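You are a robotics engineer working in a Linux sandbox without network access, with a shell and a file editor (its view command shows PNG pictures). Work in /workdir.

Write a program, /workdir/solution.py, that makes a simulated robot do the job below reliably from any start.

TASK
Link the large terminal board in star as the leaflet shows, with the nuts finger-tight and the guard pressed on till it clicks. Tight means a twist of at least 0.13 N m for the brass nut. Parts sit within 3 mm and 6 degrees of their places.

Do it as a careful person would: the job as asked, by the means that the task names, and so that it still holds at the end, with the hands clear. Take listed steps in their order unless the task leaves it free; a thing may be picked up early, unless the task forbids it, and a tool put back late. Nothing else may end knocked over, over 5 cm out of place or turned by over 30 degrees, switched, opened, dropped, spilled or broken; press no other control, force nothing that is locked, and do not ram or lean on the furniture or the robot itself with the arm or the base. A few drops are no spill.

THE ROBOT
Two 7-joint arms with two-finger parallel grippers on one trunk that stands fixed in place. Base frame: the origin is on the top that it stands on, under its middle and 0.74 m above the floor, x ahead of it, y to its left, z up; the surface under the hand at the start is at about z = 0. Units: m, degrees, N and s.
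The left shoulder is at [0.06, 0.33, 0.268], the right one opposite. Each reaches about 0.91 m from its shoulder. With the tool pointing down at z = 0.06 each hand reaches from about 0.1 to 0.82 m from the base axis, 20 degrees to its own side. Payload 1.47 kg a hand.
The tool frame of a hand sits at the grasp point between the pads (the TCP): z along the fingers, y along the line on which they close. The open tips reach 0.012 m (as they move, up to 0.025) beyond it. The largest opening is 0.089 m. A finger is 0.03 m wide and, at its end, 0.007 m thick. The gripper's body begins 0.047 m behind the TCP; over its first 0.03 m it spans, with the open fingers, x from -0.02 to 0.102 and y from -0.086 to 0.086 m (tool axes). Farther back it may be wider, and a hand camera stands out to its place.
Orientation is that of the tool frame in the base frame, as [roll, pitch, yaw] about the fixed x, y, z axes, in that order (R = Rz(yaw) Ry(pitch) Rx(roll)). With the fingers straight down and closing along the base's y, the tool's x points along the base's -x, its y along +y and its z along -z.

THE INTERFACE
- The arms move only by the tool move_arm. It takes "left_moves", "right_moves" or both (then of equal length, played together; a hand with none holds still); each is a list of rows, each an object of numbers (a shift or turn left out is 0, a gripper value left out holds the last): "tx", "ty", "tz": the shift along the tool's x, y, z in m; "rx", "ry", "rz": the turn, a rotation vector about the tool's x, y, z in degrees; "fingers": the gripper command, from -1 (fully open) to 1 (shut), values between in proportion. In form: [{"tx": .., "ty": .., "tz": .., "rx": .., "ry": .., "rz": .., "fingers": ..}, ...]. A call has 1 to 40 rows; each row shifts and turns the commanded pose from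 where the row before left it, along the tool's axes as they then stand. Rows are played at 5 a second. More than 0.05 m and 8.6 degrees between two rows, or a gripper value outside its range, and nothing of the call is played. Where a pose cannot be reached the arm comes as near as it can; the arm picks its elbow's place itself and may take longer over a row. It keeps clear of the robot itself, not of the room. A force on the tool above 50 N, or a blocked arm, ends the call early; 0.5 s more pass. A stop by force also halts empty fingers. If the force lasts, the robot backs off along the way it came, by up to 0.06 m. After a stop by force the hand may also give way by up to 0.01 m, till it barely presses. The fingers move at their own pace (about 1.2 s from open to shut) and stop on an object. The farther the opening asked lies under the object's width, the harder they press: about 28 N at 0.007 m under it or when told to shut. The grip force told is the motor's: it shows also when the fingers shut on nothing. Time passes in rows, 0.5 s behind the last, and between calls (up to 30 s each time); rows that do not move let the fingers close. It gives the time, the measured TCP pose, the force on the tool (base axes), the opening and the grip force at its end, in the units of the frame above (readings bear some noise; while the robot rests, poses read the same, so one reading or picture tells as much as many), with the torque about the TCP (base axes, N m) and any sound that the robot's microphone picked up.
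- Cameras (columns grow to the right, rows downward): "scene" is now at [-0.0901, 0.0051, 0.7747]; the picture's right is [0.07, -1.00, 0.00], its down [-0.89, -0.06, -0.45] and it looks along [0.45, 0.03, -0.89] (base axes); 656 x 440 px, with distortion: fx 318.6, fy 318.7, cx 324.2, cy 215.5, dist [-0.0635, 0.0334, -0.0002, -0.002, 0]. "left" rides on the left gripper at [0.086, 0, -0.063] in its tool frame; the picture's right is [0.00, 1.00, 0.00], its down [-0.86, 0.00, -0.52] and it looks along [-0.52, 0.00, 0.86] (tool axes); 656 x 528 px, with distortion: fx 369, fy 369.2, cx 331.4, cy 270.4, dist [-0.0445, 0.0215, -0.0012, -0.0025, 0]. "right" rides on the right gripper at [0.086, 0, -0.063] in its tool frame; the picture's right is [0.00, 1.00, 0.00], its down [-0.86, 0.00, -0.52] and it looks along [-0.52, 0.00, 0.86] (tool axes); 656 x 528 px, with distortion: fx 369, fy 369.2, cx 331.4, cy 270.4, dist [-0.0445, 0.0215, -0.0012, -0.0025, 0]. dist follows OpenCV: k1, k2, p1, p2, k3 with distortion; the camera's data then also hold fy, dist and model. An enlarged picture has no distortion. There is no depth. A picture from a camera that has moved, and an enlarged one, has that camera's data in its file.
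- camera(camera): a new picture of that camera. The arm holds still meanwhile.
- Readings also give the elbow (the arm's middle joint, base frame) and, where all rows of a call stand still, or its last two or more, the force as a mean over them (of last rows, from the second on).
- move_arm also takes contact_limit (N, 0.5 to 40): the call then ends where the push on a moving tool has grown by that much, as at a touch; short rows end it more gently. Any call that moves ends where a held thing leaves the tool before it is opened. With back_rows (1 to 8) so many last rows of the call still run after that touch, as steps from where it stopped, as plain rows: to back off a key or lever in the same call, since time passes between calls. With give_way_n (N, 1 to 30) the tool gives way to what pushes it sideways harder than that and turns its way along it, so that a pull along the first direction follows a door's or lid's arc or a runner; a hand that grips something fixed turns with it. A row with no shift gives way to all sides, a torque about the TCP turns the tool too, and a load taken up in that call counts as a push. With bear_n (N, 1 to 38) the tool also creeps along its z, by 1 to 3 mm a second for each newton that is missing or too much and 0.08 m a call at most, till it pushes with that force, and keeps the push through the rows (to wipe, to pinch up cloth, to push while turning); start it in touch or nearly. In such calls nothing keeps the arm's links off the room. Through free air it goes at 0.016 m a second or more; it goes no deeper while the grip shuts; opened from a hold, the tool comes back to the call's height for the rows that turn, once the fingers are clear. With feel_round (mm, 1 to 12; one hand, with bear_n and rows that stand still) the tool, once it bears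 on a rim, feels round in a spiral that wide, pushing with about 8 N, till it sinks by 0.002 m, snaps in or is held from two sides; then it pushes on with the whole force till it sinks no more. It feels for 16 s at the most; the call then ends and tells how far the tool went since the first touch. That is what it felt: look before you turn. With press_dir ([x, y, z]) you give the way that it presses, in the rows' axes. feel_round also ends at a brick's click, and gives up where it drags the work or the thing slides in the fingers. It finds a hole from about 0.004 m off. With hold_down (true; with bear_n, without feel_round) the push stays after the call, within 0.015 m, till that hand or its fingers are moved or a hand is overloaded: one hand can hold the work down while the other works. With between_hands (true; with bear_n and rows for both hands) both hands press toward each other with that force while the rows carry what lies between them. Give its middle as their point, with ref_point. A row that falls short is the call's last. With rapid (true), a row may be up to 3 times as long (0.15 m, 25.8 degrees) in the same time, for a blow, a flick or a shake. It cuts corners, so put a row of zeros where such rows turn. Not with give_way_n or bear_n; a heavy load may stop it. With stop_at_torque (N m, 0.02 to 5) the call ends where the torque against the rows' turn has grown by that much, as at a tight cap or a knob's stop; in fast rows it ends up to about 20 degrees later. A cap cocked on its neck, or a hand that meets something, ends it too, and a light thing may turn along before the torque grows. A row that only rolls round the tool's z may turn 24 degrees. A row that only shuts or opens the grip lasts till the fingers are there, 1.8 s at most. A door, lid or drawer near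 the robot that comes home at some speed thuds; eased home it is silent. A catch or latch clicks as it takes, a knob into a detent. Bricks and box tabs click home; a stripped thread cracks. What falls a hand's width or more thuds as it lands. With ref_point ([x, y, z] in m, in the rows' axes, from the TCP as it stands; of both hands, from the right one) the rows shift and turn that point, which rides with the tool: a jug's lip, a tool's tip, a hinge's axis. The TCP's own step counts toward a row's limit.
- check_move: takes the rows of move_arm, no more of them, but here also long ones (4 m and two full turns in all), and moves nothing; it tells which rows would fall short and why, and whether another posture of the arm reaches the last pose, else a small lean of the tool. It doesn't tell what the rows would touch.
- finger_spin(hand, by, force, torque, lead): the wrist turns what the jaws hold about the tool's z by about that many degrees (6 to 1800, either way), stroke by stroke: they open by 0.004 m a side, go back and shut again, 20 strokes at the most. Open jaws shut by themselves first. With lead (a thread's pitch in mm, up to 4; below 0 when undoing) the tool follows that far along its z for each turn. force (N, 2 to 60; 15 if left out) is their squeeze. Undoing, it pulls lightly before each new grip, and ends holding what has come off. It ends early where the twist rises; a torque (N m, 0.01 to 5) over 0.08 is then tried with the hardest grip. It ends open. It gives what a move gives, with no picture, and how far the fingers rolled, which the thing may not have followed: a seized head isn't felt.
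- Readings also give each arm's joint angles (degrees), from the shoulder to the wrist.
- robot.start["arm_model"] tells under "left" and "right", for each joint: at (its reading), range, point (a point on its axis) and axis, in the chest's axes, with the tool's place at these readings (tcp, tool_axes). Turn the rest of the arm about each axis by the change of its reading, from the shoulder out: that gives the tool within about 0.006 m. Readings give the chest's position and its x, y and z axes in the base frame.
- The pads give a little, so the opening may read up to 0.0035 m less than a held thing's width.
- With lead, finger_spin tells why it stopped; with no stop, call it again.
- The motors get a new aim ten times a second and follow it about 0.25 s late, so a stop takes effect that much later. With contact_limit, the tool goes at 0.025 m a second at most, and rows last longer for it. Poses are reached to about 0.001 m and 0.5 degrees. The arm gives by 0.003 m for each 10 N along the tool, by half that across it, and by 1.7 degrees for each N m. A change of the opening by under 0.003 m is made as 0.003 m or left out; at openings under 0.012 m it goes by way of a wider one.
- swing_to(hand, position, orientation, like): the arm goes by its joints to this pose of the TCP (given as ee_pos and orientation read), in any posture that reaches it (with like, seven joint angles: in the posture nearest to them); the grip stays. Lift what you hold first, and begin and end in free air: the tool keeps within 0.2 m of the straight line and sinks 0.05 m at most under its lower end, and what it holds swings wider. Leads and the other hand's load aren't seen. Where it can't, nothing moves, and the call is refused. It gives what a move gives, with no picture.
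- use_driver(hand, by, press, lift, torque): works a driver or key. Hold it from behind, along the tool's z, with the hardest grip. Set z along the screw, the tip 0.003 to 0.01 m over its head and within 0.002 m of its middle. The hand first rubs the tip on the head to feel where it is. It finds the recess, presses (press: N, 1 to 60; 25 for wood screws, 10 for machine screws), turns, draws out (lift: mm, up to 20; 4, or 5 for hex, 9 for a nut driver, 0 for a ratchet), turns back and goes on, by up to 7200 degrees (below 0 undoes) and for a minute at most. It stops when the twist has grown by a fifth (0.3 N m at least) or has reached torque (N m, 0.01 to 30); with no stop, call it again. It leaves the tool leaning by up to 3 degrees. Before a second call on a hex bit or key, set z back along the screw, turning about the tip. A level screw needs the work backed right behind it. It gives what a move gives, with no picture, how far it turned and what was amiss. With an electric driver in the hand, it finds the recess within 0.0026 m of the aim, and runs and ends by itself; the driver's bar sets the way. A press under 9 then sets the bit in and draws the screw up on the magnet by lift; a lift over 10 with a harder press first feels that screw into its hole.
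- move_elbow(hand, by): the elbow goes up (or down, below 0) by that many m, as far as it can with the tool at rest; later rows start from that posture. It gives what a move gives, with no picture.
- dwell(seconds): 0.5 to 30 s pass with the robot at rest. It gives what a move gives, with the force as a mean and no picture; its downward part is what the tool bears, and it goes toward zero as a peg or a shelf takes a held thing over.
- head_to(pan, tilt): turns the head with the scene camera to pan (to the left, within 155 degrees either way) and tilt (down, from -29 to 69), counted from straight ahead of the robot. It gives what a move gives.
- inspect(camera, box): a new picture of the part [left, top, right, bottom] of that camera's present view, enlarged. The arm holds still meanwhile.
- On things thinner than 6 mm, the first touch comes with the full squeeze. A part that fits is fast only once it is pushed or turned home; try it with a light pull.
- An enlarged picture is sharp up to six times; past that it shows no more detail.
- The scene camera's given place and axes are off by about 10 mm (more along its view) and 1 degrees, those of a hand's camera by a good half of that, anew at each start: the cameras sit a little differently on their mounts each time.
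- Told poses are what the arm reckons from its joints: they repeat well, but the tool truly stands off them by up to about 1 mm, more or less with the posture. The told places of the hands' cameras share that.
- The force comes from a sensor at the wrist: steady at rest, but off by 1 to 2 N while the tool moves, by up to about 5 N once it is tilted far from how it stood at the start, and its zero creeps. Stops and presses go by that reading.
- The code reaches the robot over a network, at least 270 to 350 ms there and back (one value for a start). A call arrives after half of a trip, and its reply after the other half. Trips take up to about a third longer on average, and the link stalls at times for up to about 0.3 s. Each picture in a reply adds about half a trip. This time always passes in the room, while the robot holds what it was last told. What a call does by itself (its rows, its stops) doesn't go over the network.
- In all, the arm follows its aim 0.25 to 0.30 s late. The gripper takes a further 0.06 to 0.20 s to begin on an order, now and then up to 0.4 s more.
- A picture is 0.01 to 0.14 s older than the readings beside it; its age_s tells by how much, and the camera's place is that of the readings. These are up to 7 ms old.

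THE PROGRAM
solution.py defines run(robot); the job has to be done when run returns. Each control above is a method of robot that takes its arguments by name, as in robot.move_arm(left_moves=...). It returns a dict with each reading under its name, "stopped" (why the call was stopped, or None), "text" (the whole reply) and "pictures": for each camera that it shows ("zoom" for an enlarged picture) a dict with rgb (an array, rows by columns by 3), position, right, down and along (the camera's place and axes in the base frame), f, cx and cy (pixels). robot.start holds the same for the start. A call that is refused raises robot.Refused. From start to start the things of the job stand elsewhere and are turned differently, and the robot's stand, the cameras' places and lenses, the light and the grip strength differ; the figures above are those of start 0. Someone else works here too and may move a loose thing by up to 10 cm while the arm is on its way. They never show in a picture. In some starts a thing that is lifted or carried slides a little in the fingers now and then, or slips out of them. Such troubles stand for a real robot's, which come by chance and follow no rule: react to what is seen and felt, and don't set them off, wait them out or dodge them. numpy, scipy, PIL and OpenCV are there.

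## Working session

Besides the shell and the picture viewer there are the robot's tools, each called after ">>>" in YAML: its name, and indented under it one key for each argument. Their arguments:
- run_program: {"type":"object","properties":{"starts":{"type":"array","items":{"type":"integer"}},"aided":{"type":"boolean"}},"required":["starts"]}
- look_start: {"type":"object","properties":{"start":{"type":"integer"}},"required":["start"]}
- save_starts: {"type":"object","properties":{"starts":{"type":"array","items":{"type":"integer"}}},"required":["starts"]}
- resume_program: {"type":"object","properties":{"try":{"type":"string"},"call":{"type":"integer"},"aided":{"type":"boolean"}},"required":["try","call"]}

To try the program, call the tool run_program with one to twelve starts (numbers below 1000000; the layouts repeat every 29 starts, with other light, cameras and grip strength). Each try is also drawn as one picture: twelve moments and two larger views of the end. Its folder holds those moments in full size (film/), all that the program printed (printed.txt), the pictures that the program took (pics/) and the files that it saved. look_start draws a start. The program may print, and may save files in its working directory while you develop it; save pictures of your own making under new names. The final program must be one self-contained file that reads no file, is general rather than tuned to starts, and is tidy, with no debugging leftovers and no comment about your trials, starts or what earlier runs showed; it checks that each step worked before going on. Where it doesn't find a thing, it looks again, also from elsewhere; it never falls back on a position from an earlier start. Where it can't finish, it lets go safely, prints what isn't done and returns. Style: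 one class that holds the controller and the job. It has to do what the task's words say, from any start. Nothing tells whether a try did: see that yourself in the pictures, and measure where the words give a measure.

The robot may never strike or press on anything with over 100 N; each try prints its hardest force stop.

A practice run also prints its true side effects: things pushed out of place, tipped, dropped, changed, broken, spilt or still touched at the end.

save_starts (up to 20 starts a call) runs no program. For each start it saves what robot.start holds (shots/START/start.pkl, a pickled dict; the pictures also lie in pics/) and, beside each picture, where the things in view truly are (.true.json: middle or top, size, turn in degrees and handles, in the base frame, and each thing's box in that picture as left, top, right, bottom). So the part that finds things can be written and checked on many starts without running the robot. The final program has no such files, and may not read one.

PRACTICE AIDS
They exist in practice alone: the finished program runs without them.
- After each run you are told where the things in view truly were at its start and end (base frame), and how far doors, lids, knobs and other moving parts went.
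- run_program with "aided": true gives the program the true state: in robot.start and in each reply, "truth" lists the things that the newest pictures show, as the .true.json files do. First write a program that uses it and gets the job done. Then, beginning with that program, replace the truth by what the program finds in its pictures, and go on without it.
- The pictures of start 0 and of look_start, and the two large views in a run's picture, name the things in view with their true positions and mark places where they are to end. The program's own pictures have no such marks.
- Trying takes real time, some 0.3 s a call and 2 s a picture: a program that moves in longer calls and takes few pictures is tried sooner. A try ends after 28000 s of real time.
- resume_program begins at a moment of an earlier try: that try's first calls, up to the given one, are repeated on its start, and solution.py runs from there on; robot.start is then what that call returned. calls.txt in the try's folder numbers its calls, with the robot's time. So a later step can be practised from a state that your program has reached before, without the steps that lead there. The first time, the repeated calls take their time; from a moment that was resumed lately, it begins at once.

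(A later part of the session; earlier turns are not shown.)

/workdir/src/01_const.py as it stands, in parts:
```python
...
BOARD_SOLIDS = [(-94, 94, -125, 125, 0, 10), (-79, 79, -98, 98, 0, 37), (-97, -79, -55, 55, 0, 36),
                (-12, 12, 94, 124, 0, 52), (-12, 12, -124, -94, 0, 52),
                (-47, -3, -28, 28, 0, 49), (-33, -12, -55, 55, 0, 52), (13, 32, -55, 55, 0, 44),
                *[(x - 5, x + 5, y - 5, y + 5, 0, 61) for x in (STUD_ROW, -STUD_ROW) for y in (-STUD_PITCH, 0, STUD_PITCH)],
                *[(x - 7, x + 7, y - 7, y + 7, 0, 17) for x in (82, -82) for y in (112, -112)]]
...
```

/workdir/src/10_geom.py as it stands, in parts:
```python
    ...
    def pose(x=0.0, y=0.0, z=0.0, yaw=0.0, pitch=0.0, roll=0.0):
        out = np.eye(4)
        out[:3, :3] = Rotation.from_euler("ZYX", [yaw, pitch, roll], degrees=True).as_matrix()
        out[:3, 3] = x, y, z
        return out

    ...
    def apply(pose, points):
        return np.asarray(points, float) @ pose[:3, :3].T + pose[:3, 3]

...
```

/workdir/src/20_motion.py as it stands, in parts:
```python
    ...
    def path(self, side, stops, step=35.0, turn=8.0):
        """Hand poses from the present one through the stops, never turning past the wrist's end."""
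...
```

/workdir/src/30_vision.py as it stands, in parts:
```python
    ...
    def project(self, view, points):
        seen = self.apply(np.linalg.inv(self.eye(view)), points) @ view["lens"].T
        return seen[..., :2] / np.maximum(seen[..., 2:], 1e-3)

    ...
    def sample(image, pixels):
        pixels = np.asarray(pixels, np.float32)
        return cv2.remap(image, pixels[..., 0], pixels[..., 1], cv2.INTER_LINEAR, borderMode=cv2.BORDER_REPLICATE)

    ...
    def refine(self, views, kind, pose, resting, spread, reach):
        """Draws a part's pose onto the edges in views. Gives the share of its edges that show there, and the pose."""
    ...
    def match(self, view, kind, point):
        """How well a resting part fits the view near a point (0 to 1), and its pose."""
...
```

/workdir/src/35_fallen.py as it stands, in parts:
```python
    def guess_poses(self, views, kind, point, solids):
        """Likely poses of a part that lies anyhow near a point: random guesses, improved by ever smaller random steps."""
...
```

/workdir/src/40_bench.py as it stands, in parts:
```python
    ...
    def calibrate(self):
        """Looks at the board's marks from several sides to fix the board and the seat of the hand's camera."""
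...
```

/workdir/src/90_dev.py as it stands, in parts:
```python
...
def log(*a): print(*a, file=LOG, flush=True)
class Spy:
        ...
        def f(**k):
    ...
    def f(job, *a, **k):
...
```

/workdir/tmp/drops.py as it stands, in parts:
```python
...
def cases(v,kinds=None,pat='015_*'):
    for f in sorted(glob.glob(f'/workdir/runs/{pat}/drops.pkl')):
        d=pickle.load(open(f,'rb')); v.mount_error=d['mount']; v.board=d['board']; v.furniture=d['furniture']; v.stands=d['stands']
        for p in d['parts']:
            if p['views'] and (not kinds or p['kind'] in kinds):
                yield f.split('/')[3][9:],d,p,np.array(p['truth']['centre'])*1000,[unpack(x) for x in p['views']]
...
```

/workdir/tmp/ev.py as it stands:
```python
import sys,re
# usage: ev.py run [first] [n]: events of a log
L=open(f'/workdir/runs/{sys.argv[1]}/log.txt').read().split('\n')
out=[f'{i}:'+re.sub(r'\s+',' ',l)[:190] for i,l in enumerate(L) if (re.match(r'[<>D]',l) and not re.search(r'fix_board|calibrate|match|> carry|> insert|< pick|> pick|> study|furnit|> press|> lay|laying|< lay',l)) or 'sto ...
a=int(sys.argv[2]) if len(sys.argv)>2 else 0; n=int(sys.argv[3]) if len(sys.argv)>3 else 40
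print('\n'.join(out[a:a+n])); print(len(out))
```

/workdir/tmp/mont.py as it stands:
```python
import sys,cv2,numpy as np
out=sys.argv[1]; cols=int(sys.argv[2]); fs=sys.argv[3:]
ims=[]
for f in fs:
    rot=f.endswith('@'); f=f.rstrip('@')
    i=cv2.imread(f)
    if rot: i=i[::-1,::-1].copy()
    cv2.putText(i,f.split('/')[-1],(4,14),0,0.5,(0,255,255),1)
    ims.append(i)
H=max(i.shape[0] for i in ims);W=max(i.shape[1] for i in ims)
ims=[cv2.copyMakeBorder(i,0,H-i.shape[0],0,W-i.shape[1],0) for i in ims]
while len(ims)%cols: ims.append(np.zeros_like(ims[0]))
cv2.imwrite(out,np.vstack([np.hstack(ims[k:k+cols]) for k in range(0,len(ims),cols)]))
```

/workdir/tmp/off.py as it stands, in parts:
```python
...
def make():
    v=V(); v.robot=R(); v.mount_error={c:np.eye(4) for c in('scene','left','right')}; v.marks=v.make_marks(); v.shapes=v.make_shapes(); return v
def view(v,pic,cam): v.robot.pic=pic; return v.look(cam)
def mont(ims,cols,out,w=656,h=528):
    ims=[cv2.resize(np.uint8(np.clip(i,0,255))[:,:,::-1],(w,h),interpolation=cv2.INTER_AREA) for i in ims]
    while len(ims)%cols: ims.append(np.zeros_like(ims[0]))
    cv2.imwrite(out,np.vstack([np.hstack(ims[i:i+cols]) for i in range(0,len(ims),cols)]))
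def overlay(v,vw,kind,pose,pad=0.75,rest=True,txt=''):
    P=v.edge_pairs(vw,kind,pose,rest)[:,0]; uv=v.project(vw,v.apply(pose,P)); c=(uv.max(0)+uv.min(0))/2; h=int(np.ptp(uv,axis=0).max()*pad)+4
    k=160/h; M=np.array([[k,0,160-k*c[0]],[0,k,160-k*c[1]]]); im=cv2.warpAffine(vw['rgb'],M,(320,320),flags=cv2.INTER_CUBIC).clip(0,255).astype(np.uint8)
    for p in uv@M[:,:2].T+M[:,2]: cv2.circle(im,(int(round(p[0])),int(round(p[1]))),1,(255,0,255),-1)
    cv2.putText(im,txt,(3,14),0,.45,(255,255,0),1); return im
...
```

```bash
cd /workdir; python3 tmp/ev.py 017_start34 3 100 | grep -vE 'check_hold|insert = True|take .* True' | cut -c1-170
```

```text
69:DROPPED link 4
70:< carry = None (0.0s)
93:< study = [337.8 182.3 7.9 77.6 -0. -0.2] err [ 0.8 0.3 -0.1] yaw -0.4 tilt 180 q [0.71, 0.51, 0.51] (10.3s)
94:< plan_grasp link = left cost 137 gap 34 grip 1 [ 332. 156.5 32.9 -102.3 15. 0.2] (0.6s)
133:< study = [ 436.9 330.6 1.9 -179.1 0. -0.7] err [ 0.9 0.6 -1.1] yaw -0.1 tilt 179 q [0.42, 0.64, 0.64] (9.2s)
134:< plan_grasp link = left cost 7 gap 34 grip 0 [ 436.9 330.3 25.9 -179.1 0. -0.7] (0.1s)
146:< carry = [22.5 0. 45.5 90. 0. 0. ] (0.1s)
159:< seen_at link = [ 0.3 -0.4 1.2 0.2 0.7 0.7] q 0.56 (0.1s)
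160:< fit = None [('link', [0.383, 0.0, 0.046], 90.0, 180)] (25.0s)
161:> fit nut [22.5 45. 52. 0. 0. 0. ]
163:< plan_grasp nut = left cost 2 gap 29 grip 0 [184.3 108.7 27. 91.1 0. 0. ] (1.7s)
168:< plan_grasp nut = left cost 1 gap 29 grip 0 [185.8 108.9 27. 91.8 0. 0. ] (1.7s)
179:DROPPED nut 2
180:< carry = None (0.1s)
203:< study = [213.1 101.4 5.4 39.6 -0.6 0.3] err [1.1 0.4 0.4] yaw 0.6 tilt 0 q [0.51, 0.51, 0.51] (8.7s)
204:< plan_grasp nut = left cost 6 gap 29 grip 0 [213.1 101.3 27.4 39.6 0. 0.3] (1.7s)
214: #200 t381 move_arm l [9] [247.9 89.3 111.7 56.1 0.1 0.6] F [0.3 0.5 0.9] g6.1 ['stopped in row 5 (left hand): the held thing left the tool; the commanded pose is now
216:DROPPED nut 7
217:< carry = None (0.1s)
240:< study = [204.4 107.8 5.7 103.2 -0.7 0.5] err [ 0.4 -0.2 0.7] yaw 0.2 tilt 0 q [0.5, 0.47, 0.47] (9.2s)
241:< plan_grasp nut = left cost 6 gap 29 grip 0 [204.6 107.8 27.7 103.3 0. 0.5] (1.8s)
253:< carry = [ 22.5 45. 61. 120. 0. 0. ] (0.1s)
261: #244 t461 move_arm l [10] {'bear_n': 14, 'feel_round': 3} [382.2 44.9 82.1 119.7 2. -0.8] F [-0.4 0.3 1.1] g16.8 ['the left tool went since the first touch: [-0.0005
265:< fit = None [('nut', [0.228, 0.2, 0.005], 95.0, 0), ('nut', [0.278, 0.306, 0.005], -11.0, 0), ('nut', [0.382, 0.045, 0.061], 180.0, 0)] (26.4s)
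266:> fit nut [22.5 0. 52. 0. 0. 0. ]
268:< plan_grasp nut = left cost 3 gap 29 grip 0 [226.5 199.8 27. 154.9 0. 0. ] (1.2s)
273:< plan_grasp nut = left cost 1 gap 29 grip 0 [227.9 199.5 27. 155.8 0. 0. ] (1.2s)
284:< carry = [ 22.5 0. 61. 120. 0. 0. ] (0.1s)
295:< fit = None [('nut', [0.382, 0.0, 0.061], 60.0, 0), ('nut', [0.278, 0.306, 0.005], -11.0, 0), ('nut', [0.382, 0.045, 0.061], 180.0, 0)] (3.9s)
296:> fit nut [ 22.5 -45. 52. 0. 0. 0. ]
298:< plan_grasp nut = left cost 1 gap 29 grip 0 [276.7 306.7 27. 168.4 0. 0. ] (0.7s)
303:< plan_grasp nut = left cost 0 gap 29 grip 0 [277.9 305.9 27. 168.8 0. 0. ] (0.7s)
314:< carry = [ 22.5 -45. 61. 120. 0. 0. ] (0.1s)
325:< fit = None [('nut', [0.382, 0.0, 0.061], 60.0, 0), ('nut', [0.382, -0.045, 0.061], -60.0, 0), ('nut', [0.382, 0.045, 0.061], 180.0, 0)] (2.8s)
326:> fit barrier [-25. 22.5 60. 0. 0. 0. ]
332:< plan_grasp barrier = right cost 2 gap 16 grip 0 [ 294. -202.2 63. 179.8 0. 0. ] (1.2s)
337:< plan_grasp barrier = right cost 1 gap 16 grip 0 [ 293.7 -202.3 63. -180. 0. 0. ] (1.1s)
348:DROPPED barrier 5
349:< carry = None (0.0s)
372:< study = [298.1 -54.3 33.6 -0.3 -51.1 -89.9] err [-0.9 -0.3 0.6] yaw 89.7 tilt 90 q [0.57, 0.69, 0.56] (7.3s)
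373:< plan_grasp barrier = right cost 288 gap 60 grip 4 [298.1 -54.3 55.6 179.8 0. -0.1] (2.6s)
379:< take barrier = False (0.0s)
401:< study = [298.1 -54.2 33.6 179.6 51.2 89.7] err [-0.9 -0.2 0.6] yaw 89.6 tilt 90 q [0.44, 0.64, 0.54] (7.1s)
402:< plan_grasp barrier = right cost 299 gap 60 grip 4 [298.1 -54.3 55.6 -0.2 -0. 0.2] (2.7s)
408:< take barrier = False (0.0s)
430:< study = [298.1 -54.3 33.5 -0.3 -51.1 -89.7] err [-0.9 -0.3 0.5] yaw 89.7 tilt 90 q [0.37, 0.71, 0.56] (7.3s)
431:< plan_grasp barrier = right cost 334 gap 60 grip 4 [298.1 -54.4 55.5 -0.1 0. 0.2] (2.8s)
437:< take barrier = False (0.0s)
459:< study = [298.1 -53.4 33.6 179.5 51.3 89.6] err [-0.9 -0.4 0.6] yaw 89.5 tilt 90 q [0.4, 0.64, 0.53] (6.9s)
460:< plan_grasp barrier = right cost 338 gap 60 grip 4 [298.1 -53.5 55.6 179.8 0. -0.3] (2.6s)
466:< take barrier = False (0.0s)
488:< study = [298. -53.6 33.4 179.8 51.4 89.9] err [-1. -0.6 0.4] yaw 89.8 tilt 90 q [0.48, 0.57, 0.71] (7.2s)
489:< plan_grasp barrier = right cost 377 gap 16 grip 2 [323. -72.1 64.6 -99.5 11.7 -39.6] (2.6s)
544:< study = [ 489.5 -239.7 3. 13.1 0.3 -89.5] err [0.5 0.3 1. ] yaw 13.1 tilt 90 q [0.87, 0.51, 0.41] (6.6s)
550:< plan_grasp barrier = right cost 84 gap 52 grip 1 [ 484.4 -217. 29.1 103.4 44. 0.4] (0.3s)
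562:< carry = [-25. 22.5 60. 180. 0. 0. ] (0.1s)
577:< press_home = True (0.0s)
583:< seen_at barrier = [ 0.5 -0.3 0.8 0.8 -0.2 -0.5] q 0.94 (0.1s)
584:< fit = None [('barrier', [0.335, 0.022, 0.06], -90.0, 0), ('barrier', [0.295, -0.258, 0.03], -90.0, 0)] (59.6s)
585:> fit barrier [-25. -22.5 60. 0. 0. 0. ]
587:< plan_grasp barrier = right cost 2 gap 16 grip 0 [ 294. -258.2 63. 179.8 0. 0. ] (0.7s)
592:< plan_grasp barrier = right cost 1 gap 16 grip 0 [ 293.7 -258.4 63. -180. 0. 0. ] (0.7s)
603:< carry = [-25. -22.5 60. 180. 0. 0. ] (0.0s)
618:< press_home = True (0.0s)
624:< seen_at barrier = [ 0.9 -0.3 1.4 0.4 -0.6 0.3] q 0.64 (0.1s)
625:< fit = None [('barrier', [0.335, 0.022, 0.06], -90.0, 0), ('barrier', [0.335, -0.023, 0.06], -90.0, 0)] (2.5s)
626:> fit guard [22.5 0. 54.5 90. 0. 0. ]
628:< plan_grasp guard = right cost 4 gap 43 grip 0 [ 132.7 -112.6 38.5 173.5 0. 0. ] (0.6s)
632:< plan_grasp guard = right cost 3 gap 43 grip 0 [ 132.5 -112.4 38.5 173.6 0. 0. ] (0.7s)
643:DROPPED guard 6
644:< carry = None (0.0s)
667:< study = [ 205.1 -73. 15.4 -127.2 0.2 -0.1] err [-0.9 0. 0.4] yaw -0.2 tilt 90 q [0.76, 0.64, 0.62] (8.8s)
668:< plan_grasp guard = right cost 19 gap 43 grip 0 [ 179.7 -106.4 38.4 -127.2 0. -0.1] (0.4s)
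678: #623 t1131 move_arm r [11] [ 201.2 -99.2 146.5 -123.2 0.1 -0. ] F [0. 0.1 0.5] g21.1 ['stopped in row 4 (right hand): the held thing left the tool; the commanded pos
133
```

```bash
cd /workdir; ls runs | sed 's/_start.*//' | sort | uniq -c | tr '\n' ' '; echo; grep -B3 "left the tool" runs/0{09,10,11,12,13,14,15,16,17}_*/log.txt 2>/dev/null | grep -vE '^--|< pick|laying|< take' | sed -E 's/; the commanded.*//; s/\s+/ /g; s/runs\///; s/\/log.txt//' | cut -c1-200; python3 tmp/ev.py 017_start34 103 40 | cut -c1-190
```

```text
      1 002       1 004       1 005       1 006       1 007       1 008       1 009       1 010       6 011       1 012      10 013      12 014      12 015       4 016       8 017 
013_start14- #160 t725 move_arm r [1] {'contact_limit': 25} [ 294.9 -150.8 83.4 -179.7 0. 0.3] F [ 0.1 0.5 -0.7] g4.0 
013_start14-> carry barrier [ -0.2 0. -33.9 -0. 0.1 -0.3] [-25. 22.5 60. 0. 0. 0. ]
013_start14: #162 t728 move_arm r [11] [ 324.9 19.9 163.3 -179.7 -0.1 0.5] F [ 0.1 0.6 -0.7] g0.0 ['heard: thud', 'stopped in row 9 (right hand): the held thing left the tool
014_start57- #60 t140 move_arm l [3] {'contact_limit': 20} [195.3 210.3 62.8 179.7 -15.1 -0.1] F [-0.3 -0.4 -1. ] g22.0 
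014_start57-> carry link [ 0. 0.4 -23.7 0.3 15.1 0.2] [22.5 0. 45.5 90. 0. 0. ]
014_start57: #62 t142 move_arm l [16] [202.4 174.7 149.7 165. -15.1 -0.1] F [-0.3 -0.4 -0.4] g12.0 ['stopped in row 6 (left hand): the held thing left the tool
015_start63- #141 t281 move_arm r [1] [ 294.7 -257.8 62.4 179.4 0.2 -0.3] F [-0.4 0.1 0.1] g4.0 
015_start63- #142 t283 move_arm r [3] {'contact_limit': 20} [ 295.1 -257.5 85.2 179.4 0.3 -0.3] F [-0.6 0.1 0.3] g4.4 
015_start63: #144 t285 move_arm r [11] [ 295. -257.2 105. 179.4 0.3 -0.3] F [-0.3 0.2 0.1] g0.0 ['stopped in row 1 (right hand): the held thing left the tool
015_start69- #122 t260 move_arm r [1] [ 251.6 -308.3 138.3 -179.8 -0.1 -0.2] F [-0.2 0.3 -0.2] g16.0 
015_start69- #123 t264 move_arm r [3] {'contact_limit': 8} [ 252.2 -308.3 82.3 -179.8 -0.1 0.3] F [-0.4 0.4 -0.1] g16.0 
015_start69- #124 t265 move_arm r [4] {'contact_limit': 8} [ 251.6 -308.2 77.9 -179.8 0. -0.1] F [0.1 0. 0.3] g16.0 ["right hand out of reach, approached as far as the arm can: row 2 (row 2: the arm w
015_start69: #125 t267 move_arm r [1] [ 251.7 -308.2 78.2 -179.8 0. -0.1] F [0. 0.2 1.2] g0.0 ['stopped in row 1 (right hand): the held thing left the tool
015_start69- #136 t283 move_arm r [1] [ 253.5 -315.6 75.8 -179.3 0.2 -0.2] F [1.1 2.4 0.1] g4.4 
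015_start69- #137 t285 move_arm r [3] {'contact_limit': 20} [ 252.3 -315.7 97.5 -178.9 0. -0.1] F [0.1 0.2 0. ] g4.1 
015_start69: #139 t287 move_arm r [12] [ 252. -315.5 163.2 -178.9 0.2 -0.1] F [-0.2 0.5 0. ] g0.0 ['stopped in row 3 (right hand): the held thing left the tool
016_start28- #139 t312 move_arm r [3] {'contact_limit': 8} [ 151.6 -202.7 86.4 -179.9 -14.8 -0.1] F [ 0.1 -0.1 -0.4] g16.4 
016_start28- #140 t314 move_arm r [4] {'contact_limit': 8} [ 151. -202.8 66. -179.9 -15.1 -0. ] F [ 0. -0.1 -0.4] g16.4 
016_start28- #141 t316 move_arm r [1] [ 150.8 -202.9 65.7 -179.9 -15.1 -0. ] F [ 0.1 -0.1 -0.3] g4.1 
016_start28: #142 t318 move_arm r [3] {'contact_limit': 20} [ 150.3 -203.1 87.6 -179.9 -15. -0. ] F [ 0.2 0.2 -0.7] g0.0 ['stopped in row 3 (right hand): the held thing left the tool
017_start34-> carry [22.5 45. 61. 0. 0. 0. ]
017_start34: #200 t381 move_arm l [9] [247.9 89.3 111.7 56.1 0.1 0.6] F [0.3 0.5 0.9] g6.1 ['stopped in row 5 (left hand): the held thing left the tool
017_start34-> carry [22.5 0. 54.5 90. 0. 0. ]
017_start34: #623 t1131 move_arm r [11] [ 201.2 -99.2 146.5 -123.2 0.1 -0. ] F [0. 0.1 0.5] g21.1 ['stopped in row 4 (right hand): the held thing left the tool
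017_start34-> lay_down
017_start34: #778 t1488 move_arm r [16] [ 277.1 -135. 156.3 -133.3 0.4 -19.9] F [-0.3 0.6 1.1] g21.1 ['heard: thud', 'stopped in row 8 (right hand): the held thing left the tool
017_start37-< carry = None (0.0s)
017_start37-> lay_down
017_start37: #65 t142 move_arm l [9] [383. 195.5 109.8 177.3 0. 0.1] F [-0.2 0.1 -0.3] g11.7 ['stopped in row 4 (left hand): the held thing left the tool
017_start39-> lay_down
017_start39- #100 t209 move_arm l [11] [349.7 330.5 73. 180. -10.2 0.2] F [-0.2 0. 0.1] g21.1 
017_start39: #101 t210 move_arm l [2] {'contact_limit': 8} [349.3 330.2 73.1 179.9 -10.2 0.2] F [-0.3 0.1 -0.1] g12.5 ['stopped in row 1 (left hand): the held thing left the tool
017_start39-> carry [22.5 0. 45.5 90. 0. 0. ]
017_start39: #141 t280 move_arm l [25] [331.5 7.9 108.5 90.3 0. 0.3] F [-0.4 0. -0.6] g12.0 ['stopped in row 24 (left hand): the held thing left the tool
679:< carry = None (0.0s)
702:< study = [194.4 -84.8 15.6 52.9 -0.3 0.1] err [-0.6 0.2 0.6] yaw -0.1 tilt 90 q [0.82, 0.66, 0.64] (9.1s)
703:< plan_grasp guard = right cost 14 gap 43 grip 0 [ 194.5 -84.8 38.6 -127.1 0. -0.1] (0.4s)
710:< take guard = True (0.0s)
715:< carry = [ 22.5 0. 54.5 -90. 0. 0. ] (0.0s)
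719:< check_hold = None moved [ 0. -0. 0. 0. 0. -0.] err [-0.3 -0.2 0.7] yaw 0.2 tilt 90 (1.0s)
726:< check_hold = None moved [ 0. -0. 0. 0. 0. -0.] err [ 0.2 -0.1 1.3] yaw -0.1 tilt 90 (1.0s)
733:< check_hold = None moved [ 0. -0. 0. 0. 0. -0.] err [ 0.5 -0.5 1.1] yaw -0.0 tilt 90 (1.0s)
738:< insert = False (3.2s)
769:< study = [ 159.3 -57.9 15.6 -109.6 0.2 0.3] err [-0.7 0.1 0.6] yaw 0.4 tilt 90 q [0.82, 0.71, 0.68] (9.9s)
770:< plan_grasp guard = right cost 6 gap 43 grip 0 [ 159.1 -57.8 38.6 -109.6 0. 0.3] (0.4s)
777:< take guard = True (0.0s)
782:< carry = [ 22.5 0. 54.5 -90. 0. 0. ] (0.0s)
786:< check_hold = None moved [ 0. 0. -0. -0. 0. 0.] err [-0.5 -0.6 1.3] yaw 0.2 tilt 91 (1.0s)
793:< check_hold = None moved [ 0. 0. -0. -0. 0. 0.] err [-0.7 -1. 1.1] yaw -0.1 tilt 91 (1.0s)
800:< check_hold = None moved [ 0. 0. -0. -0. 0. 0.] err [ 0. -0.5 1.7] yaw 0.2 tilt 91 (0.9s)
805:< insert = False (3.1s)
836:< study = [159.6 -57.4 15.3 70.1 -0. -90.1] err [-0.4 -0.4 0.3] yaw 0.1 tilt 90 q [0.84, 0.73, 0.67] (9.8s)
837:< plan_grasp guard = right cost 75 gap 43 grip 2 [ 159.6 -57.3 47.8 -109.9 0. 0.1] (0.2s)
844:< take guard = True (0.0s)
848: #778 t1488 move_arm r [16] [ 277.1 -135. 156.3 -133.3 0.4 -19.9] F [-0.3 0.6 1.1] g21.1 ['heard: thud', 'stopped in row 8 (right hand): the held thing left the tool; the commanded pose 
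862:< study = None q [0.23, 0.25, 0.29] (9.5s)
890:< study = [ 108.4 -46.5 15.4 -100.7 0.1 0.2] err [-0.6 -0.5 0.4] yaw 0.3 tilt 90 q [0.8, 0.6, 0.56] (9.5s)
892:< plan_grasp guard = right cost 136 gap 43 grip 0 [ 119.3 11.8 41.8 -100.8 -44. 0.2] (0.4s)
899:< take guard = True (0.0s)
904:< carry = [ 22.5 0. 54.5 -90. 0. 0. ] (0.0s)
909:< check_hold = None moved [-0. 0. 0. 0. 0. 0.] err [-0.6 -2.1 6.1] yaw -0.1 tilt 91 (0.5s)
917:< check_hold = None moved [-0. 0. 0. 0. 0. 0.] err [-0.6 0.5 0.3] yaw -0.6 tilt 91 (0.5s)
925:< check_hold = None moved [-0. 0. 0. 0. 0. 0.] err [ 0. -0.3 -0.5] yaw -0.3 tilt 91 (0.5s)
930:< insert = False (1.7s)
133
```

```bash
cd /workdir; ls runs/017_start34/pics/*zoom.png | xargs -n1 basename | tail -48 | tr '\n' ' '; sed -n 655,668p runs/017_start34/log.txt | cut -c1-120; tail -5 runs/017_start34/log.txt | cut -c1-200
```

```text
394_zoom.png 398_zoom.png 402_zoom.png 406_zoom.png 429_zoom.png 434_zoom.png 438_zoom.png 442_zoom.png 465_zoom.png 469_zoom.png 473_zoom.png 477_zoom.png 500_zoom.png 504_zoom.png 508_zoom.png 513_zoom.png 550_zoom.png 561_zoom.png 570_zoom.png 588_zoom.png 599_zoom.png 603_zoom.png 614_zoom.png 626_zoom.png 655_zoom.png 659_zoom.png 663_zoom.png 667_zoom.png 693_zoom.png 697_zoom.png 701_zoom.png 705_zoom.png 754_zoom.png 758_zoom.png 762_zoom.png 766_zoom.png 815_zoom.png 819_zoom.png 823_zoom.png 827_zoom.png 855_zoom.png 873_zoom.png 877_zoom.png 881_zoom.png 885_zoom.png 899_zoom.png 905_zoom.png 911_zoom.png   #598 camera {'camera': 'right'}
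  #600 t1098 move_arm r [3]  [176.3 -81.6 150.2  15.3   0.1   0.2] F [0.  0.3 0.7] g88.8 
  #601 camera {'camera': 'right'}
  #602 inspect {'camera': 'right', 'box': [167, 134, 497, 400]}
  #604 t1103 move_arm r [14]  [196.6 -43.2 150.1 -74.   -0.4  -0.3] F [-0.5  0.1  0.3] g88.8 
  #605 camera {'camera': 'right'}
  #606 inspect {'camera': 'right', 'box': [169, 132, 500, 398]}
  #608 t1108 move_arm r [14]  [ 234.   -65.6  149.7 -164.9    0.1    0. ] F [-0.1  0.4  0.2] g88.8 
  #609 camera {'camera': 'right'}
  #610 inspect {'camera': 'right', 'box': [166, 131, 498, 398]}
  #612 t1113 move_arm r [14]  [ 213.  -102.1  149.9  105.6   -0.3   -0.2] F [-0.2  0.8  0.4] g88.8 
  #613 camera {'camera': 'right'}
  #614 inspect {'camera': 'right', 'box': [166, 131, 497, 397]}
< study = [ 205.1  -73.    15.4 -127.2    0.2   -0.1] err [-0.9  0.   0.4] yaw -0.2 tilt 90 q [0.76, 0.64, 0.62] (8.8s)
< insert = False  (1.7s)
> lay_down
< laying_pose = [  0.    0.   41.8   0.  -44.1  -0. ]  (0.0s)
> lay_down
< laying_pose = [  0.    0.   41.8   0.  -44.1  -0. ]  (0.0s)
```

```bash
cd /workdir; python3 tmp/mont.py tmp/m.png 4 runs/017_start34/pics/{655,659,663,667,815,819,823,827}_zoom.png; python3 -c "
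import cv2;i=cv2.imread('tmp/m.png');cv2.imwrite('tmp/m.png',cv2.resize(i,None,None,0.7,0.7,cv2.INTER_AREA))"
```

```text
(no output)
```

View /workdir/tmp/m.png

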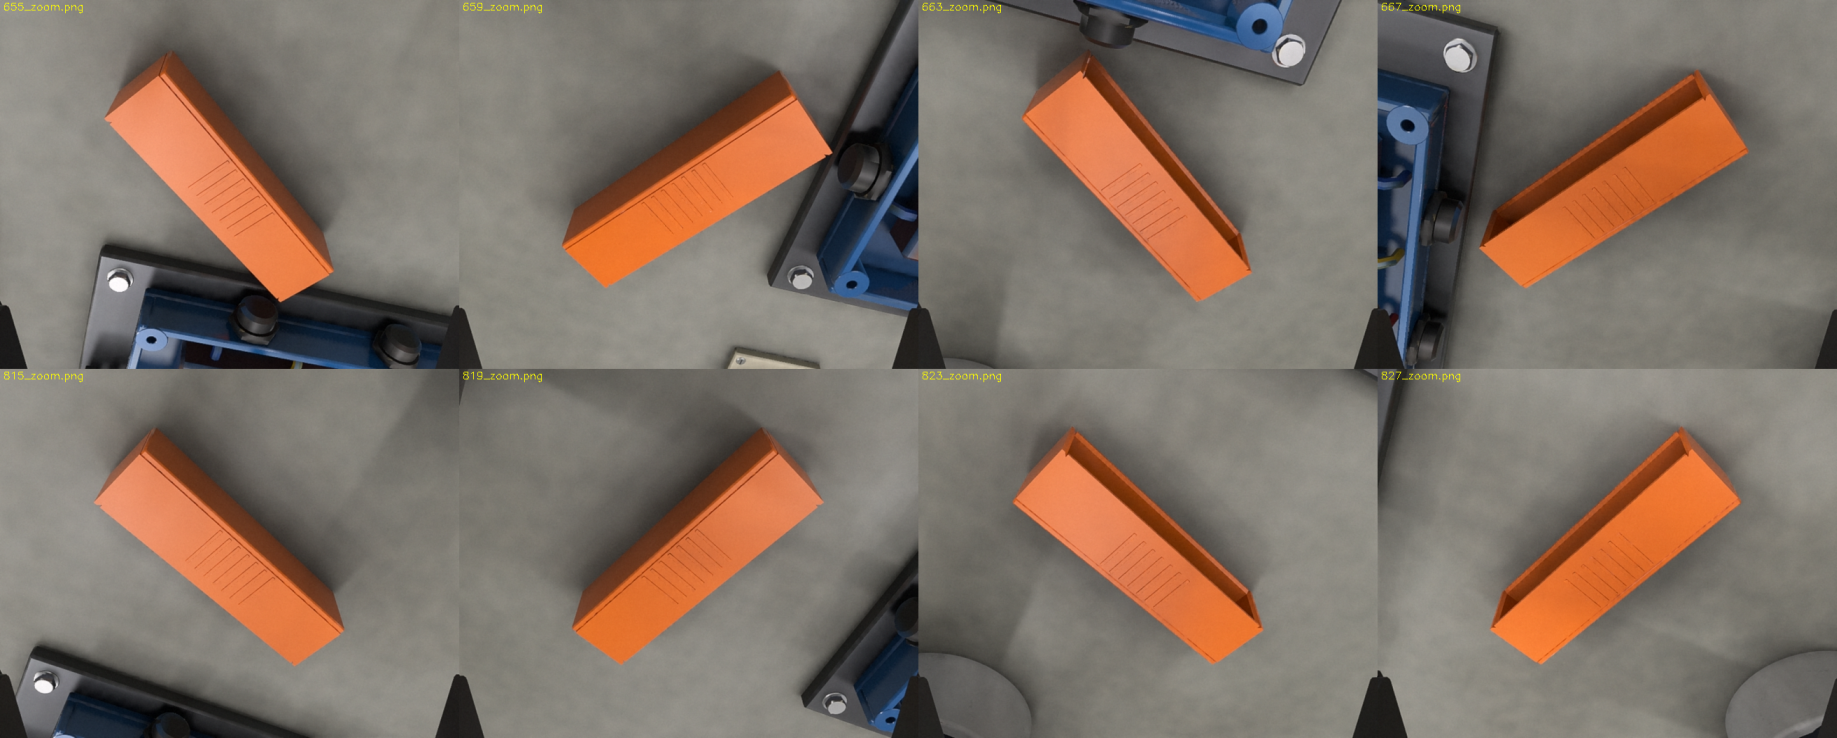

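```bash
cd /workdir; cat tmp/off.py; cat tmp/drops.py; for s in 34 39; do ls runs/017_start$s/pics/*.png | wc -l; grep -cE '#[0-9]+ (camera|inspect)' runs/017_start$s/log.txt; done; ls runs/017_start34/pics/*.png | head -5; cat runs/017_start34/pics/655_zoom.json | tr -d ' \n' | cut -c1-600; echo; grep calibrate runs/017_start34/log.txt
```

```text
import sys,pickle,cv2,time,numpy as np
sys.path.insert(0,'/workdir'); import build
np.set_printoptions(precision=2,suppress=True,linewidth=200)
src=build.expand('00_head')+build.expand('01_const')+'class V:\n'+''.join(build.expand(n) for n in ('10_geom','20_motion','30_vision','35_fallen'))
exec(compile(src,'/tmp/vis.py','exec')); open('/tmp/vis.py','w').write(src)
class Q: gl=60.5;gw=15.5;gh=15.5;cz=5;cx=5;lr=11;lh=5.5;nr=8.4;ni=6.5;nc=9.8;nz=4;nb=4
class R:
    def camera(s,camera): return {'pictures':{camera:s.pic}}
    def inspect(s,camera,box): return {'pictures':{'zoom':s.pic}}
def make():
    v=V(); v.robot=R(); v.mount_error={c:np.eye(4) for c in('scene','left','right')}; v.marks=v.make_marks(); v.shapes=v.make_shapes(); return v
def view(v,pic,cam): v.robot.pic=pic; return v.look(cam)
def mont(ims,cols,out,w=656,h=528):
    ims=[cv2.resize(np.uint8(np.clip(i,0,255))[:,:,::-1],(w,h),interpolation=cv2.INTER_AREA) for i in ims]
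    while len(ims)%cols: ims.append(np.zeros_like(ims[0]))
    cv2.imwrite(out,np.vstack([np.hstack(ims[i:i+cols]) for i in range(0,len(ims),cols)]))
def overlay(v,vw,kind,pose,pad=0.75,rest=True,txt=''):
    P=v.edge_pairs(vw,kind,pose,rest)[:,0]; uv=v.project(vw,v.apply(pose,P)); c=(uv.max(0)+uv.min(0))/2; h=int(np.ptp(uv,axis=0).max()*pad)+4
    k=160/h; M=np.array([[k,0,160-k*c[0]],[0,k,160-k*c[1]]]); im=cv2.warpAffine(vw['rgb'],M,(320,320),flags=cv2.INTER_CUBIC).clip(0,255).astype(np.uint8)
    for p in uv@M[:,:2].T+M[:,2]: cv2.circle(im,(int(round(p[0])),int(round(p[1]))),1,(255,0,255),-1)
    cv2.putText(im,txt,(3,14),0,.45,(255,255,0),1); return im
KIND={'star link':'link','brass nut':'nut','phase barrier':'barrier','finger guard':'guard'}
exec(open('/workdir/tmp/off.py').read())
import glob
def unpack(p): return dict(camera=p['camera'],lens=p['lens'],told=p['told'],rgb=cv2.imdecode(p['png'],1).astype(np.float32))
def cases(v,kinds=None,pat='015_*'):
    for f in sorted(glob.glob(f'/workdir/runs/{pat}/drops.pkl')):
        d=pickle.load(open(f,'rb')); v.mount_error=d['mount']; v.board=d['board']; v.furniture=d['furniture']; v.stands=d['stands']
        for p in d['parts']:
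            if p['views'] and (not kinds or p['kind'] in kinds):
                yield f.split('/')[3][9:],d,p,np.array(p['truth']['centre'])*1000,[unpack(x) for x in p['views']]
def crop(v,vw,c,r,n=200):
    uv=v.project(vw,c); k=n/2/(r*v.scale(vw,c)); M=np.array([[k,0,n/2-k*uv[0]],[0,k,n/2-k*uv[1]]])
    return cv2.warpAffine(vw['rgb'],M,(n,n),flags=cv2.INTER_CUBIC).clip(0,255).astype(np.uint8),M
244
241
170
167
runs/017_start34/pics/000_left.png
runs/017_start34/pics/000_right.png
runs/017_start34/pics/000_scene.png
runs/017_start34/pics/007_scene.png
runs/017_start34/pics/014_left.png
{"position":[0.0924,-0.1048,0.2151],"right":[-0.2634,0.9647,0.0052],"down":[0.8274,0.2232,0.5155],"along":[0.4961,0.1401,-0.8568],"f":721.0,"cx":325.3,"cy":269.9,"age_s":0.036}

< calibrate = None board [360.6  -0.1   0.    0.1   0.    0. ] mount [-2.8 -0.6 -2.1 -0.2  0.3  0.2] (0.6s)
< calibrate = None board [359.   -0.1   0.    0.    0.    0. ] mount [-0.6  0.9  1.8 -0.   0.   0.3] (0.7s)
```

```bash
cd /workdir; cat > tmp/studies.py <<'E'
exec(open('/workdir/tmp/drops.py').read())
import re,json,os
def load(f,cam):
    j=json.load(open(f[:-4]+'.json')); j['rgb']=cv2.imread(f)[:,:,::-1]; return j
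def nums(s): return np.array([float(x) for x in s.split()])
def studies(v,pat,kinds=None):
    for run in sorted(glob.glob(f'/workdir/runs/{pat}')):
        L=open(run+'/log.txt').read().split('\n'); pics=sorted(glob.glob(run+'/pics/*.png'),key=lambda f:int(os.path.basename(f).split('_')[0]))[3:]
        k=0; cur=None; sides=iter(('left','right'))
        for n,l in enumerate(L):
            m=re.match(r'< calibrate.*board \[(.*?)\] mount \[(.*?)\]',l)
            if m: v.board=v.pose(*nums(m[1])); v.mount_error[next(sides)]=v.pose(*nums(m[2]))
            m=re.match(r"  #\d+ (camera|inspect) \{'camera': '(\w+)'",l)
            if m:
                if cur is not None: cur[m[1]].append((pics[k],m[2]))
                k+=1
            m=re.match(r'> study (\w+) \[(.*?)\]',l)
            if m: cur=dict(kind=m[1],point=nums(m[2]),camera=[],inspect=[],name=f'{run[-7:]}:{n}')
            if l.startswith('< study') and cur:
                m=re.match(r'< study = \[(.*?)\] err \[(.*?)\] yaw (\S+) tilt (\S+)',l)
                cur['pose']=v.pose(*nums(m[1])) if m else None; cur['err']=nums(m[2]) if m else None; cur['tilt']=float(m[4]) if m else None
                if not kinds or cur['kind'] in kinds:
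                    cur['get']=lambda key,a=0,b=9,cur=cur:[view(v,load(f,c),c) for f,c in cur[key][a:b]]
                    yield cur
                cur=None
E
cat > tmp/t10.py <<'E'
exec(open('/workdir/tmp/studies.py').read())
v=make(); ims=[]
def prof(views,pose,name):
    al,ac=np.meshgrid(np.r_[-45:46:3.],np.arange(-15,15.1,1.0))
    face=np.stack([al,ac,np.full(al.shape,-15.5)],-1)
    row=[]
    for roll in range(0,360,90):
        t=pose@v.pose(roll=roll); P=v.apply(t,face); out=[]
        for w in views:
            eye=(np.linalg.inv(t)@v.eye(w))[:3,3]; c=-(eye[2]+15.5)/np.linalg.norm(eye)
            if c>0.15:
                li=np.median(v.sample(np.log(w['rgb'].sum(-1)+60),v.project(w,P)),axis=1)
                if P[0,0,2]>P[-1,0,2]: li=li[::-1]
                out.append((c,li))
        if out and abs(t[2,2])<0.5:
            li=max(out,key=lambda o:o[0])[1]; print(name,'roll',roll,'c %.2f'%max(o[0] for o in out),' '.join('%3d'%(100*(x-np.median(li))) for x in li[1:-1:2]))
for s in studies(v,'017*',['guard']):
    if s['pose'] is None: continue
    views=s['get']('inspect'); q,p=v.refine(views,'guard',s['pose'],False,(2,2,2,8,8,8),0.8); prof(views,p,s['name']+' t%d'%s['tilt'])
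E
python3 tmp/t10.py; cat tmp/t6.py | head -30
```

```text
start30:550 t0 roll 90 c 0.43 -15 -14 -11  -8  -5  -4  -1   0   0   0   0   1   2   0   7
start30:550 t0 roll 270 c 0.41  -6  -3  -1   0  -1   0   0   0   1   2   3   5   5   6   0
start34:646 t90 roll 90 c 0.32  13  34  33  30   1   2   0  -2  -4  -7  -8 -11 -13 -14 -18
start34:646 t90 roll 270 c 0.35 -10  -8  -6  -5  -3  -2   0   0   0   0   1   1   3   5  32
start34:681 t90 roll 90 c 0.35  -8  -7  -5  -4  -3  -3   0   0   0   0   2   2   3   5  30
start34:681 t90 roll 270 c 0.32  19  32  32  25   1   3   0   0  -4  -6  -8 -11 -14 -16 -15
start34:748 t90 roll 90 c 0.27  20  29  28  28   4   2   0   0  -3  -5  -8 -10 -12 -12 -13
start34:748 t90 roll 270 c 0.30  -9  -8  -6  -4  -3  -1   0   0   0   1   1   3   3   5  23
start34:815 t90 roll 0 c 0.27  21  39  40  43   9   3   1   0  -3  -4  -7  -9 -11 -13  -9
start34:815 t90 roll 180 c 0.30  -8  -6  -6  -4  -1  -2   0   0   0   1   1   2   4   4  32
start34:867 t90 roll 90 c 0.28  17  30  29  29  10   3   3   0  -2  -4  -8  -9 -11 -13 -13
start34:867 t90 roll 270 c 0.31  -1  -1  -1  -1   0   0  -3   0   0   1   1   2   4   6  29
exec(open('/workdir/tmp/drops.py').read())
v=make(); n=0
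for name,d,p,c,views in cases(v):
    if np.linalg.norm((c-v.board[:3,3])[:2])>200: continue
    for kind in PARTS:
        if min(np.linalg.norm(np.array(o['truth']['centre'])*1000-c) for o in d['parts'] if o['kind']==kind)<130 if any(o['kind']==kind for o in d['parts']) else False: continue
        n+=1
        if n%2: continue
        G=v.guess_poses(views,kind,c+[8,-6,0],[(v.board,b) for b in BOARD_SOLIDS])
        q,pose=max((v.refine(views,kind,g,False,(3,3,3,8,8,8),1.2) for g in G),key=lambda f:f[0])
        print('neg',name,kind,'%.2f'%q,v.coords(np.linalg.inv(v.board)@pose).round(),flush=True)
```

```bash
cd /workdir; cat > tmp/t11.py <<'E'
exec(open('/workdir/tmp/studies.py').read())
v=make(); v.parts=lambda:[]
def prof(views,pose,name):
    al,ac=np.meshgrid(np.r_[-45:46:3.],np.arange(-12,12.1,1.5))
    face=np.stack([al,ac,np.full(al.shape,-15.5)],-1); txt=[]
    for roll in range(0,360,90):
        t=pose@v.pose(roll=roll); P=v.apply(t,face); out=[]
        for w in views:
            eye=(np.linalg.inv(t)@v.eye(w))[:3,3]; c=-(eye[2]+15.5)/np.linalg.norm(eye)
            if c>0.15:
                li=np.median(v.sample(w['features'][...,2],v.project(w,P)),axis=1)
                out.append('%d(%.1f)'%(100*np.abs(li[2:]-li[:-2]).max(),c))
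        txt.append((round(t[2,2],1),' '.join(out)))
    print(name,' | '.join(f'{a}: {b}' for a,b in sorted(txt) if b))
for s in studies(v,'017*',['guard']):
    if s['pose'] is None: continue
    views=s['get']('inspect'); q,p=v.refine(views,'guard',s['pose'],False,(2,2,2,8,8,8),0.8); prof(views,p,s['name']+' t%d'%s['tilt'])
for name,d,p,c,views in cases(v,['guard']):
    G=v.guess_poses(views,'guard',c+[8,-6,0],[(v.board,b) for b in BOARD_SOLIDS])
    q,pose=max((v.refine(views,'guard',g,False,(3,3,3,8,8,8),1.2) for g in G),key=lambda f:f[0])
    prof(views,pose,name+' t%d'%p['truth']['tilt'])
E
python3 tmp/t11.py
```

```text
start30:550 t0 -1.0: 1(0.8) 0(0.8) 1(0.8) 2(0.8) | 0.0: 2(0.4) | -0.0: 4(0.4)
start34:646 t90 -1.0: 1(0.8) 0(0.8) 2(0.8) 1(0.8) | 0.0: 36(0.2) 27(0.3) | -0.0: 6(0.2) 3(0.3)
start34:681 t90 -1.0: 2(0.8) 1(0.8) 1(0.8) 1(0.8) | -0.0: 3(0.2) 2(0.4) | 0.0: 36(0.2) 28(0.3)
start34:748 t90 -1.0: 0(0.8) 3(0.8) 1(0.8) 2(0.8) | 0.0: 20(0.3) 33(0.3) | -0.0: 4(0.3) 3(0.3)
start34:815 t90 -1.0: 2(0.8) 1(0.8) 2(0.8) 0(0.8) | -0.0: 3(0.3) 3(0.3) | 0.0: 30(0.3) 24(0.3)
start34:867 t90 -1.0: 1(0.8) 0(0.8) 1(0.8) 2(0.8) | 0.0: 20(0.3) 27(0.3) | -0.0: 3(0.3) 2(0.3)
58 t180 -1.0: 33(0.8) 54(0.8) 23(0.8) 56(0.9) | 0.0: 3(0.4) | -0.0: 5(0.3)
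61 t180 -1.0: 29(0.8) 60(0.8) 39(0.8) 41(0.8) | 0.0: 3(0.4) | -0.0: 4(0.3)
62 t25 -0.9: 1(0.9) 0(0.9) 1(0.7) 1(0.6) | -0.4: 4(0.4) 5(0.6)
63 t90 -1.0: 3(0.8) 3(0.8) 4(0.8) 2(0.8) | -0.0: 24(0.3) | 0.0: 3(0.3)
66 t90 -1.0: 4(0.8) 2(0.8) 6(0.8) 5(0.9) | 0.0: 10(0.2) | -0.0: 5(0.3) 9(0.2)
68 t180 -1.0: 28(0.8) 58(0.8) 12(0.9) 51(0.9) | -0.0: 3(0.4) | 0.0: 4(0.3)
72 t90 -1.0: 5(0.8) 2(0.8) 6(0.8) 1(0.9) | -0.0: 13(0.3) | 0.0: 26(0.4)
75 t180 -1.0: 15(0.9) 54(0.8) 40(0.9) 57(0.9) | -0.0: 2(0.3) | 0.0: 6(0.2)
77 t180 -1.0: 41(0.8) 19(0.8) 7(0.8) 38(0.8) | -0.0: 2(0.3) | 0.0: 3(0.4)
```

```bash
cd /workdir; cat > tmp/t12.py <<'E'
exec(open('/workdir/tmp/studies.py').read())
v=make(); v.parts=lambda:[]; ims=[]
for name,d,p,c,views in cases(v,['guard']):
    if name not in('66','72'): continue
    G=v.guess_poses(views,'guard',c+[8,-6,0],[(v.board,b) for b in BOARD_SOLIDS])
    q,pose=max((v.refine(views,'guard',g,False,(3,3,3,8,8,8),1.2) for g in G),key=lambda f:f[0])
    ims+=[overlay(v,w,'guard',pose,0.6,False,name) for w in views]
mont(ims,4,'tmp/m.png',400,400)
E
python3 tmp/t12.py
```

```text
(no output)
```

View /workdir/tmp/m.png

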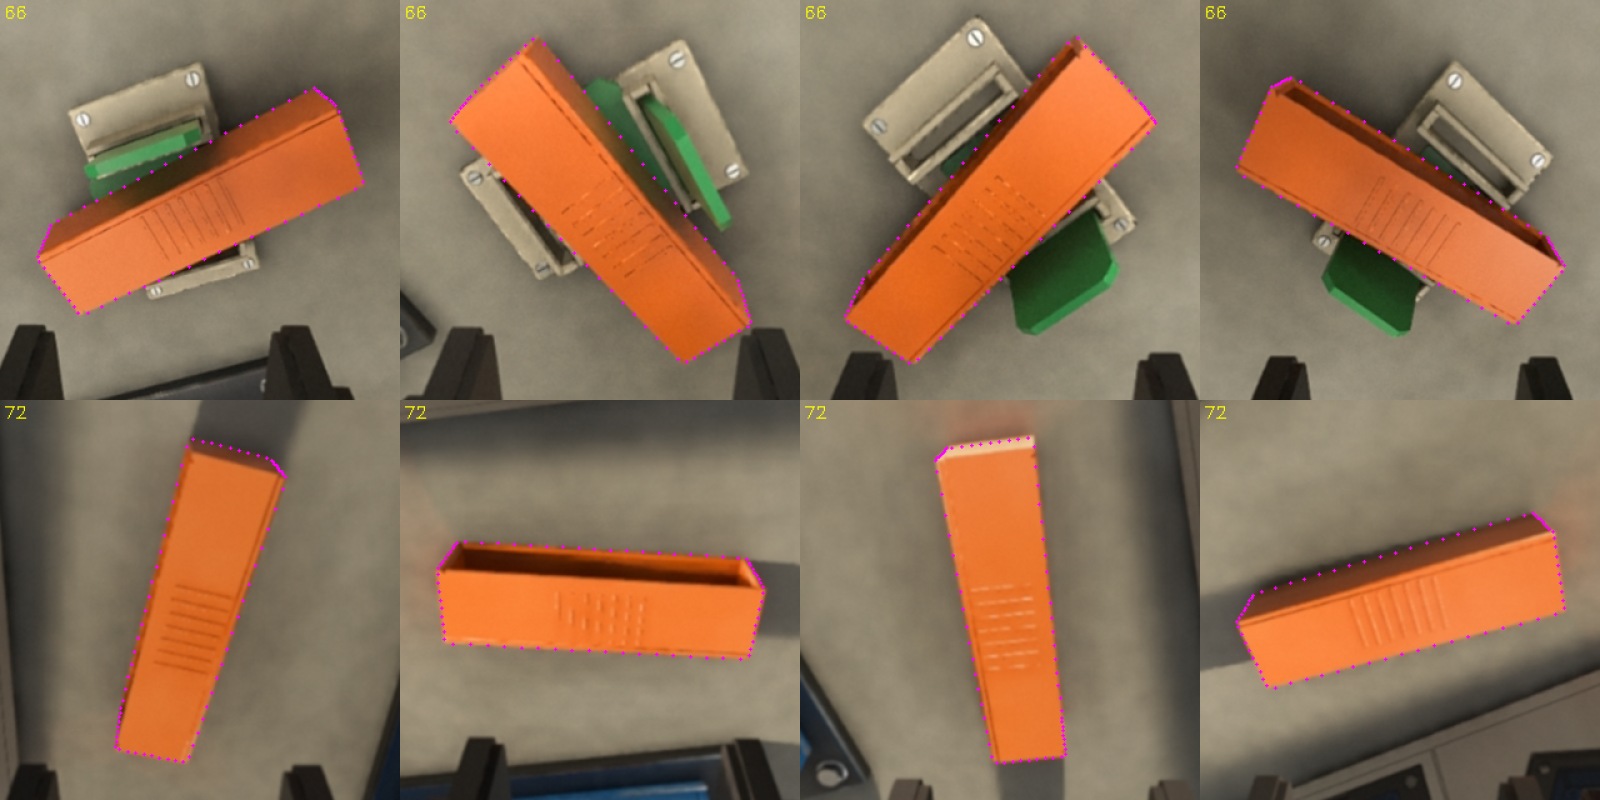

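```bash
cd /workdir; python3 - <<'E'
s=open('tmp/t11.py').read()
s=s.replace("out.append('%d(%.1f)'%(100*np.abs(li[2:]-li[:-2]).max(),c))","li=li if eye[1]<0 else li[::-1]; out.append('%d/%d'%(100*(li[2:]-li[:-2]).max(),100*(li[-4:].mean()-li[:6].mean())))")
open('tmp/t11.py','w').write(s)
E
python3 tmp/t11.py
```

```text
start30:550 t0 -1.0: 0/-2 0/1 0/0 0/-3 | 0.0: 0/-7 | -0.0: 4/-11
start34:646 t90 -1.0: 1/4 0/2 1/0 0/-2 | -0.0: 0/-8 0/-9 | 0.0: 36/58 27/41
start34:681 t90 -1.0: 2/5 1/2 1/0 0/-3 | -0.0: 0/-7 0/-8 | 0.0: 36/58 28/39
start34:748 t90 -1.0: 0/-2 3/0 1/4 2/3 | -0.0: 0/-9 0/-9 | 0.0: 20/37 33/48
start34:815 t90 -1.0: 2/2 1/3 1/0 0/-2 | -0.0: 0/-9 0/-9 | 0.0: 30/48 24/39
start34:867 t90 -1.0: 0/-3 0/0 1/2 2/2 | -0.0: 0/-5 0/-7 | 0.0: 20/38 27/43
58 t180 -1.0: 33/-23 54/-2 23/9 56/-30 | 0.0: 0/-13 | -0.0: 0/-15
61 t180 -1.0: 8/-22 60/-6 39/-44 41/-15 | 0.0: 0/-12 | -0.0: 4/-11
62 t25 -0.9: 0/0 0/0 1/1 1/0 | -0.4: 2/-15 5/-18
63 t90 -1.0: 3/1 3/-1 4/0 2/2 | 0.0: 0/-12 | -0.0: 24/43
66 t90 -1.0: 4/6 1/-3 0/-7 2/2 | -0.0: -1/-20 0/-17 | 0.0: 7/18
68 t180 -1.0: 28/8 58/7 12/10 51/-27 | -0.0: 0/-11 | 0.0: 0/-14
72 t90 -1.0: 0/-2 0/0 1/-1 1/1 | -0.0: 0/-19 | 0.0: 26/79
75 t180 -1.0: 14/-27 54/-11 40/-9 57/-43 | 0.0: 0/-15 | -0.0: 0/-6
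77 t180 -1.0: 41/10 19/-9 7/-2 38/-34 | 0.0: 0/-13 | -0.0: 2/4
```

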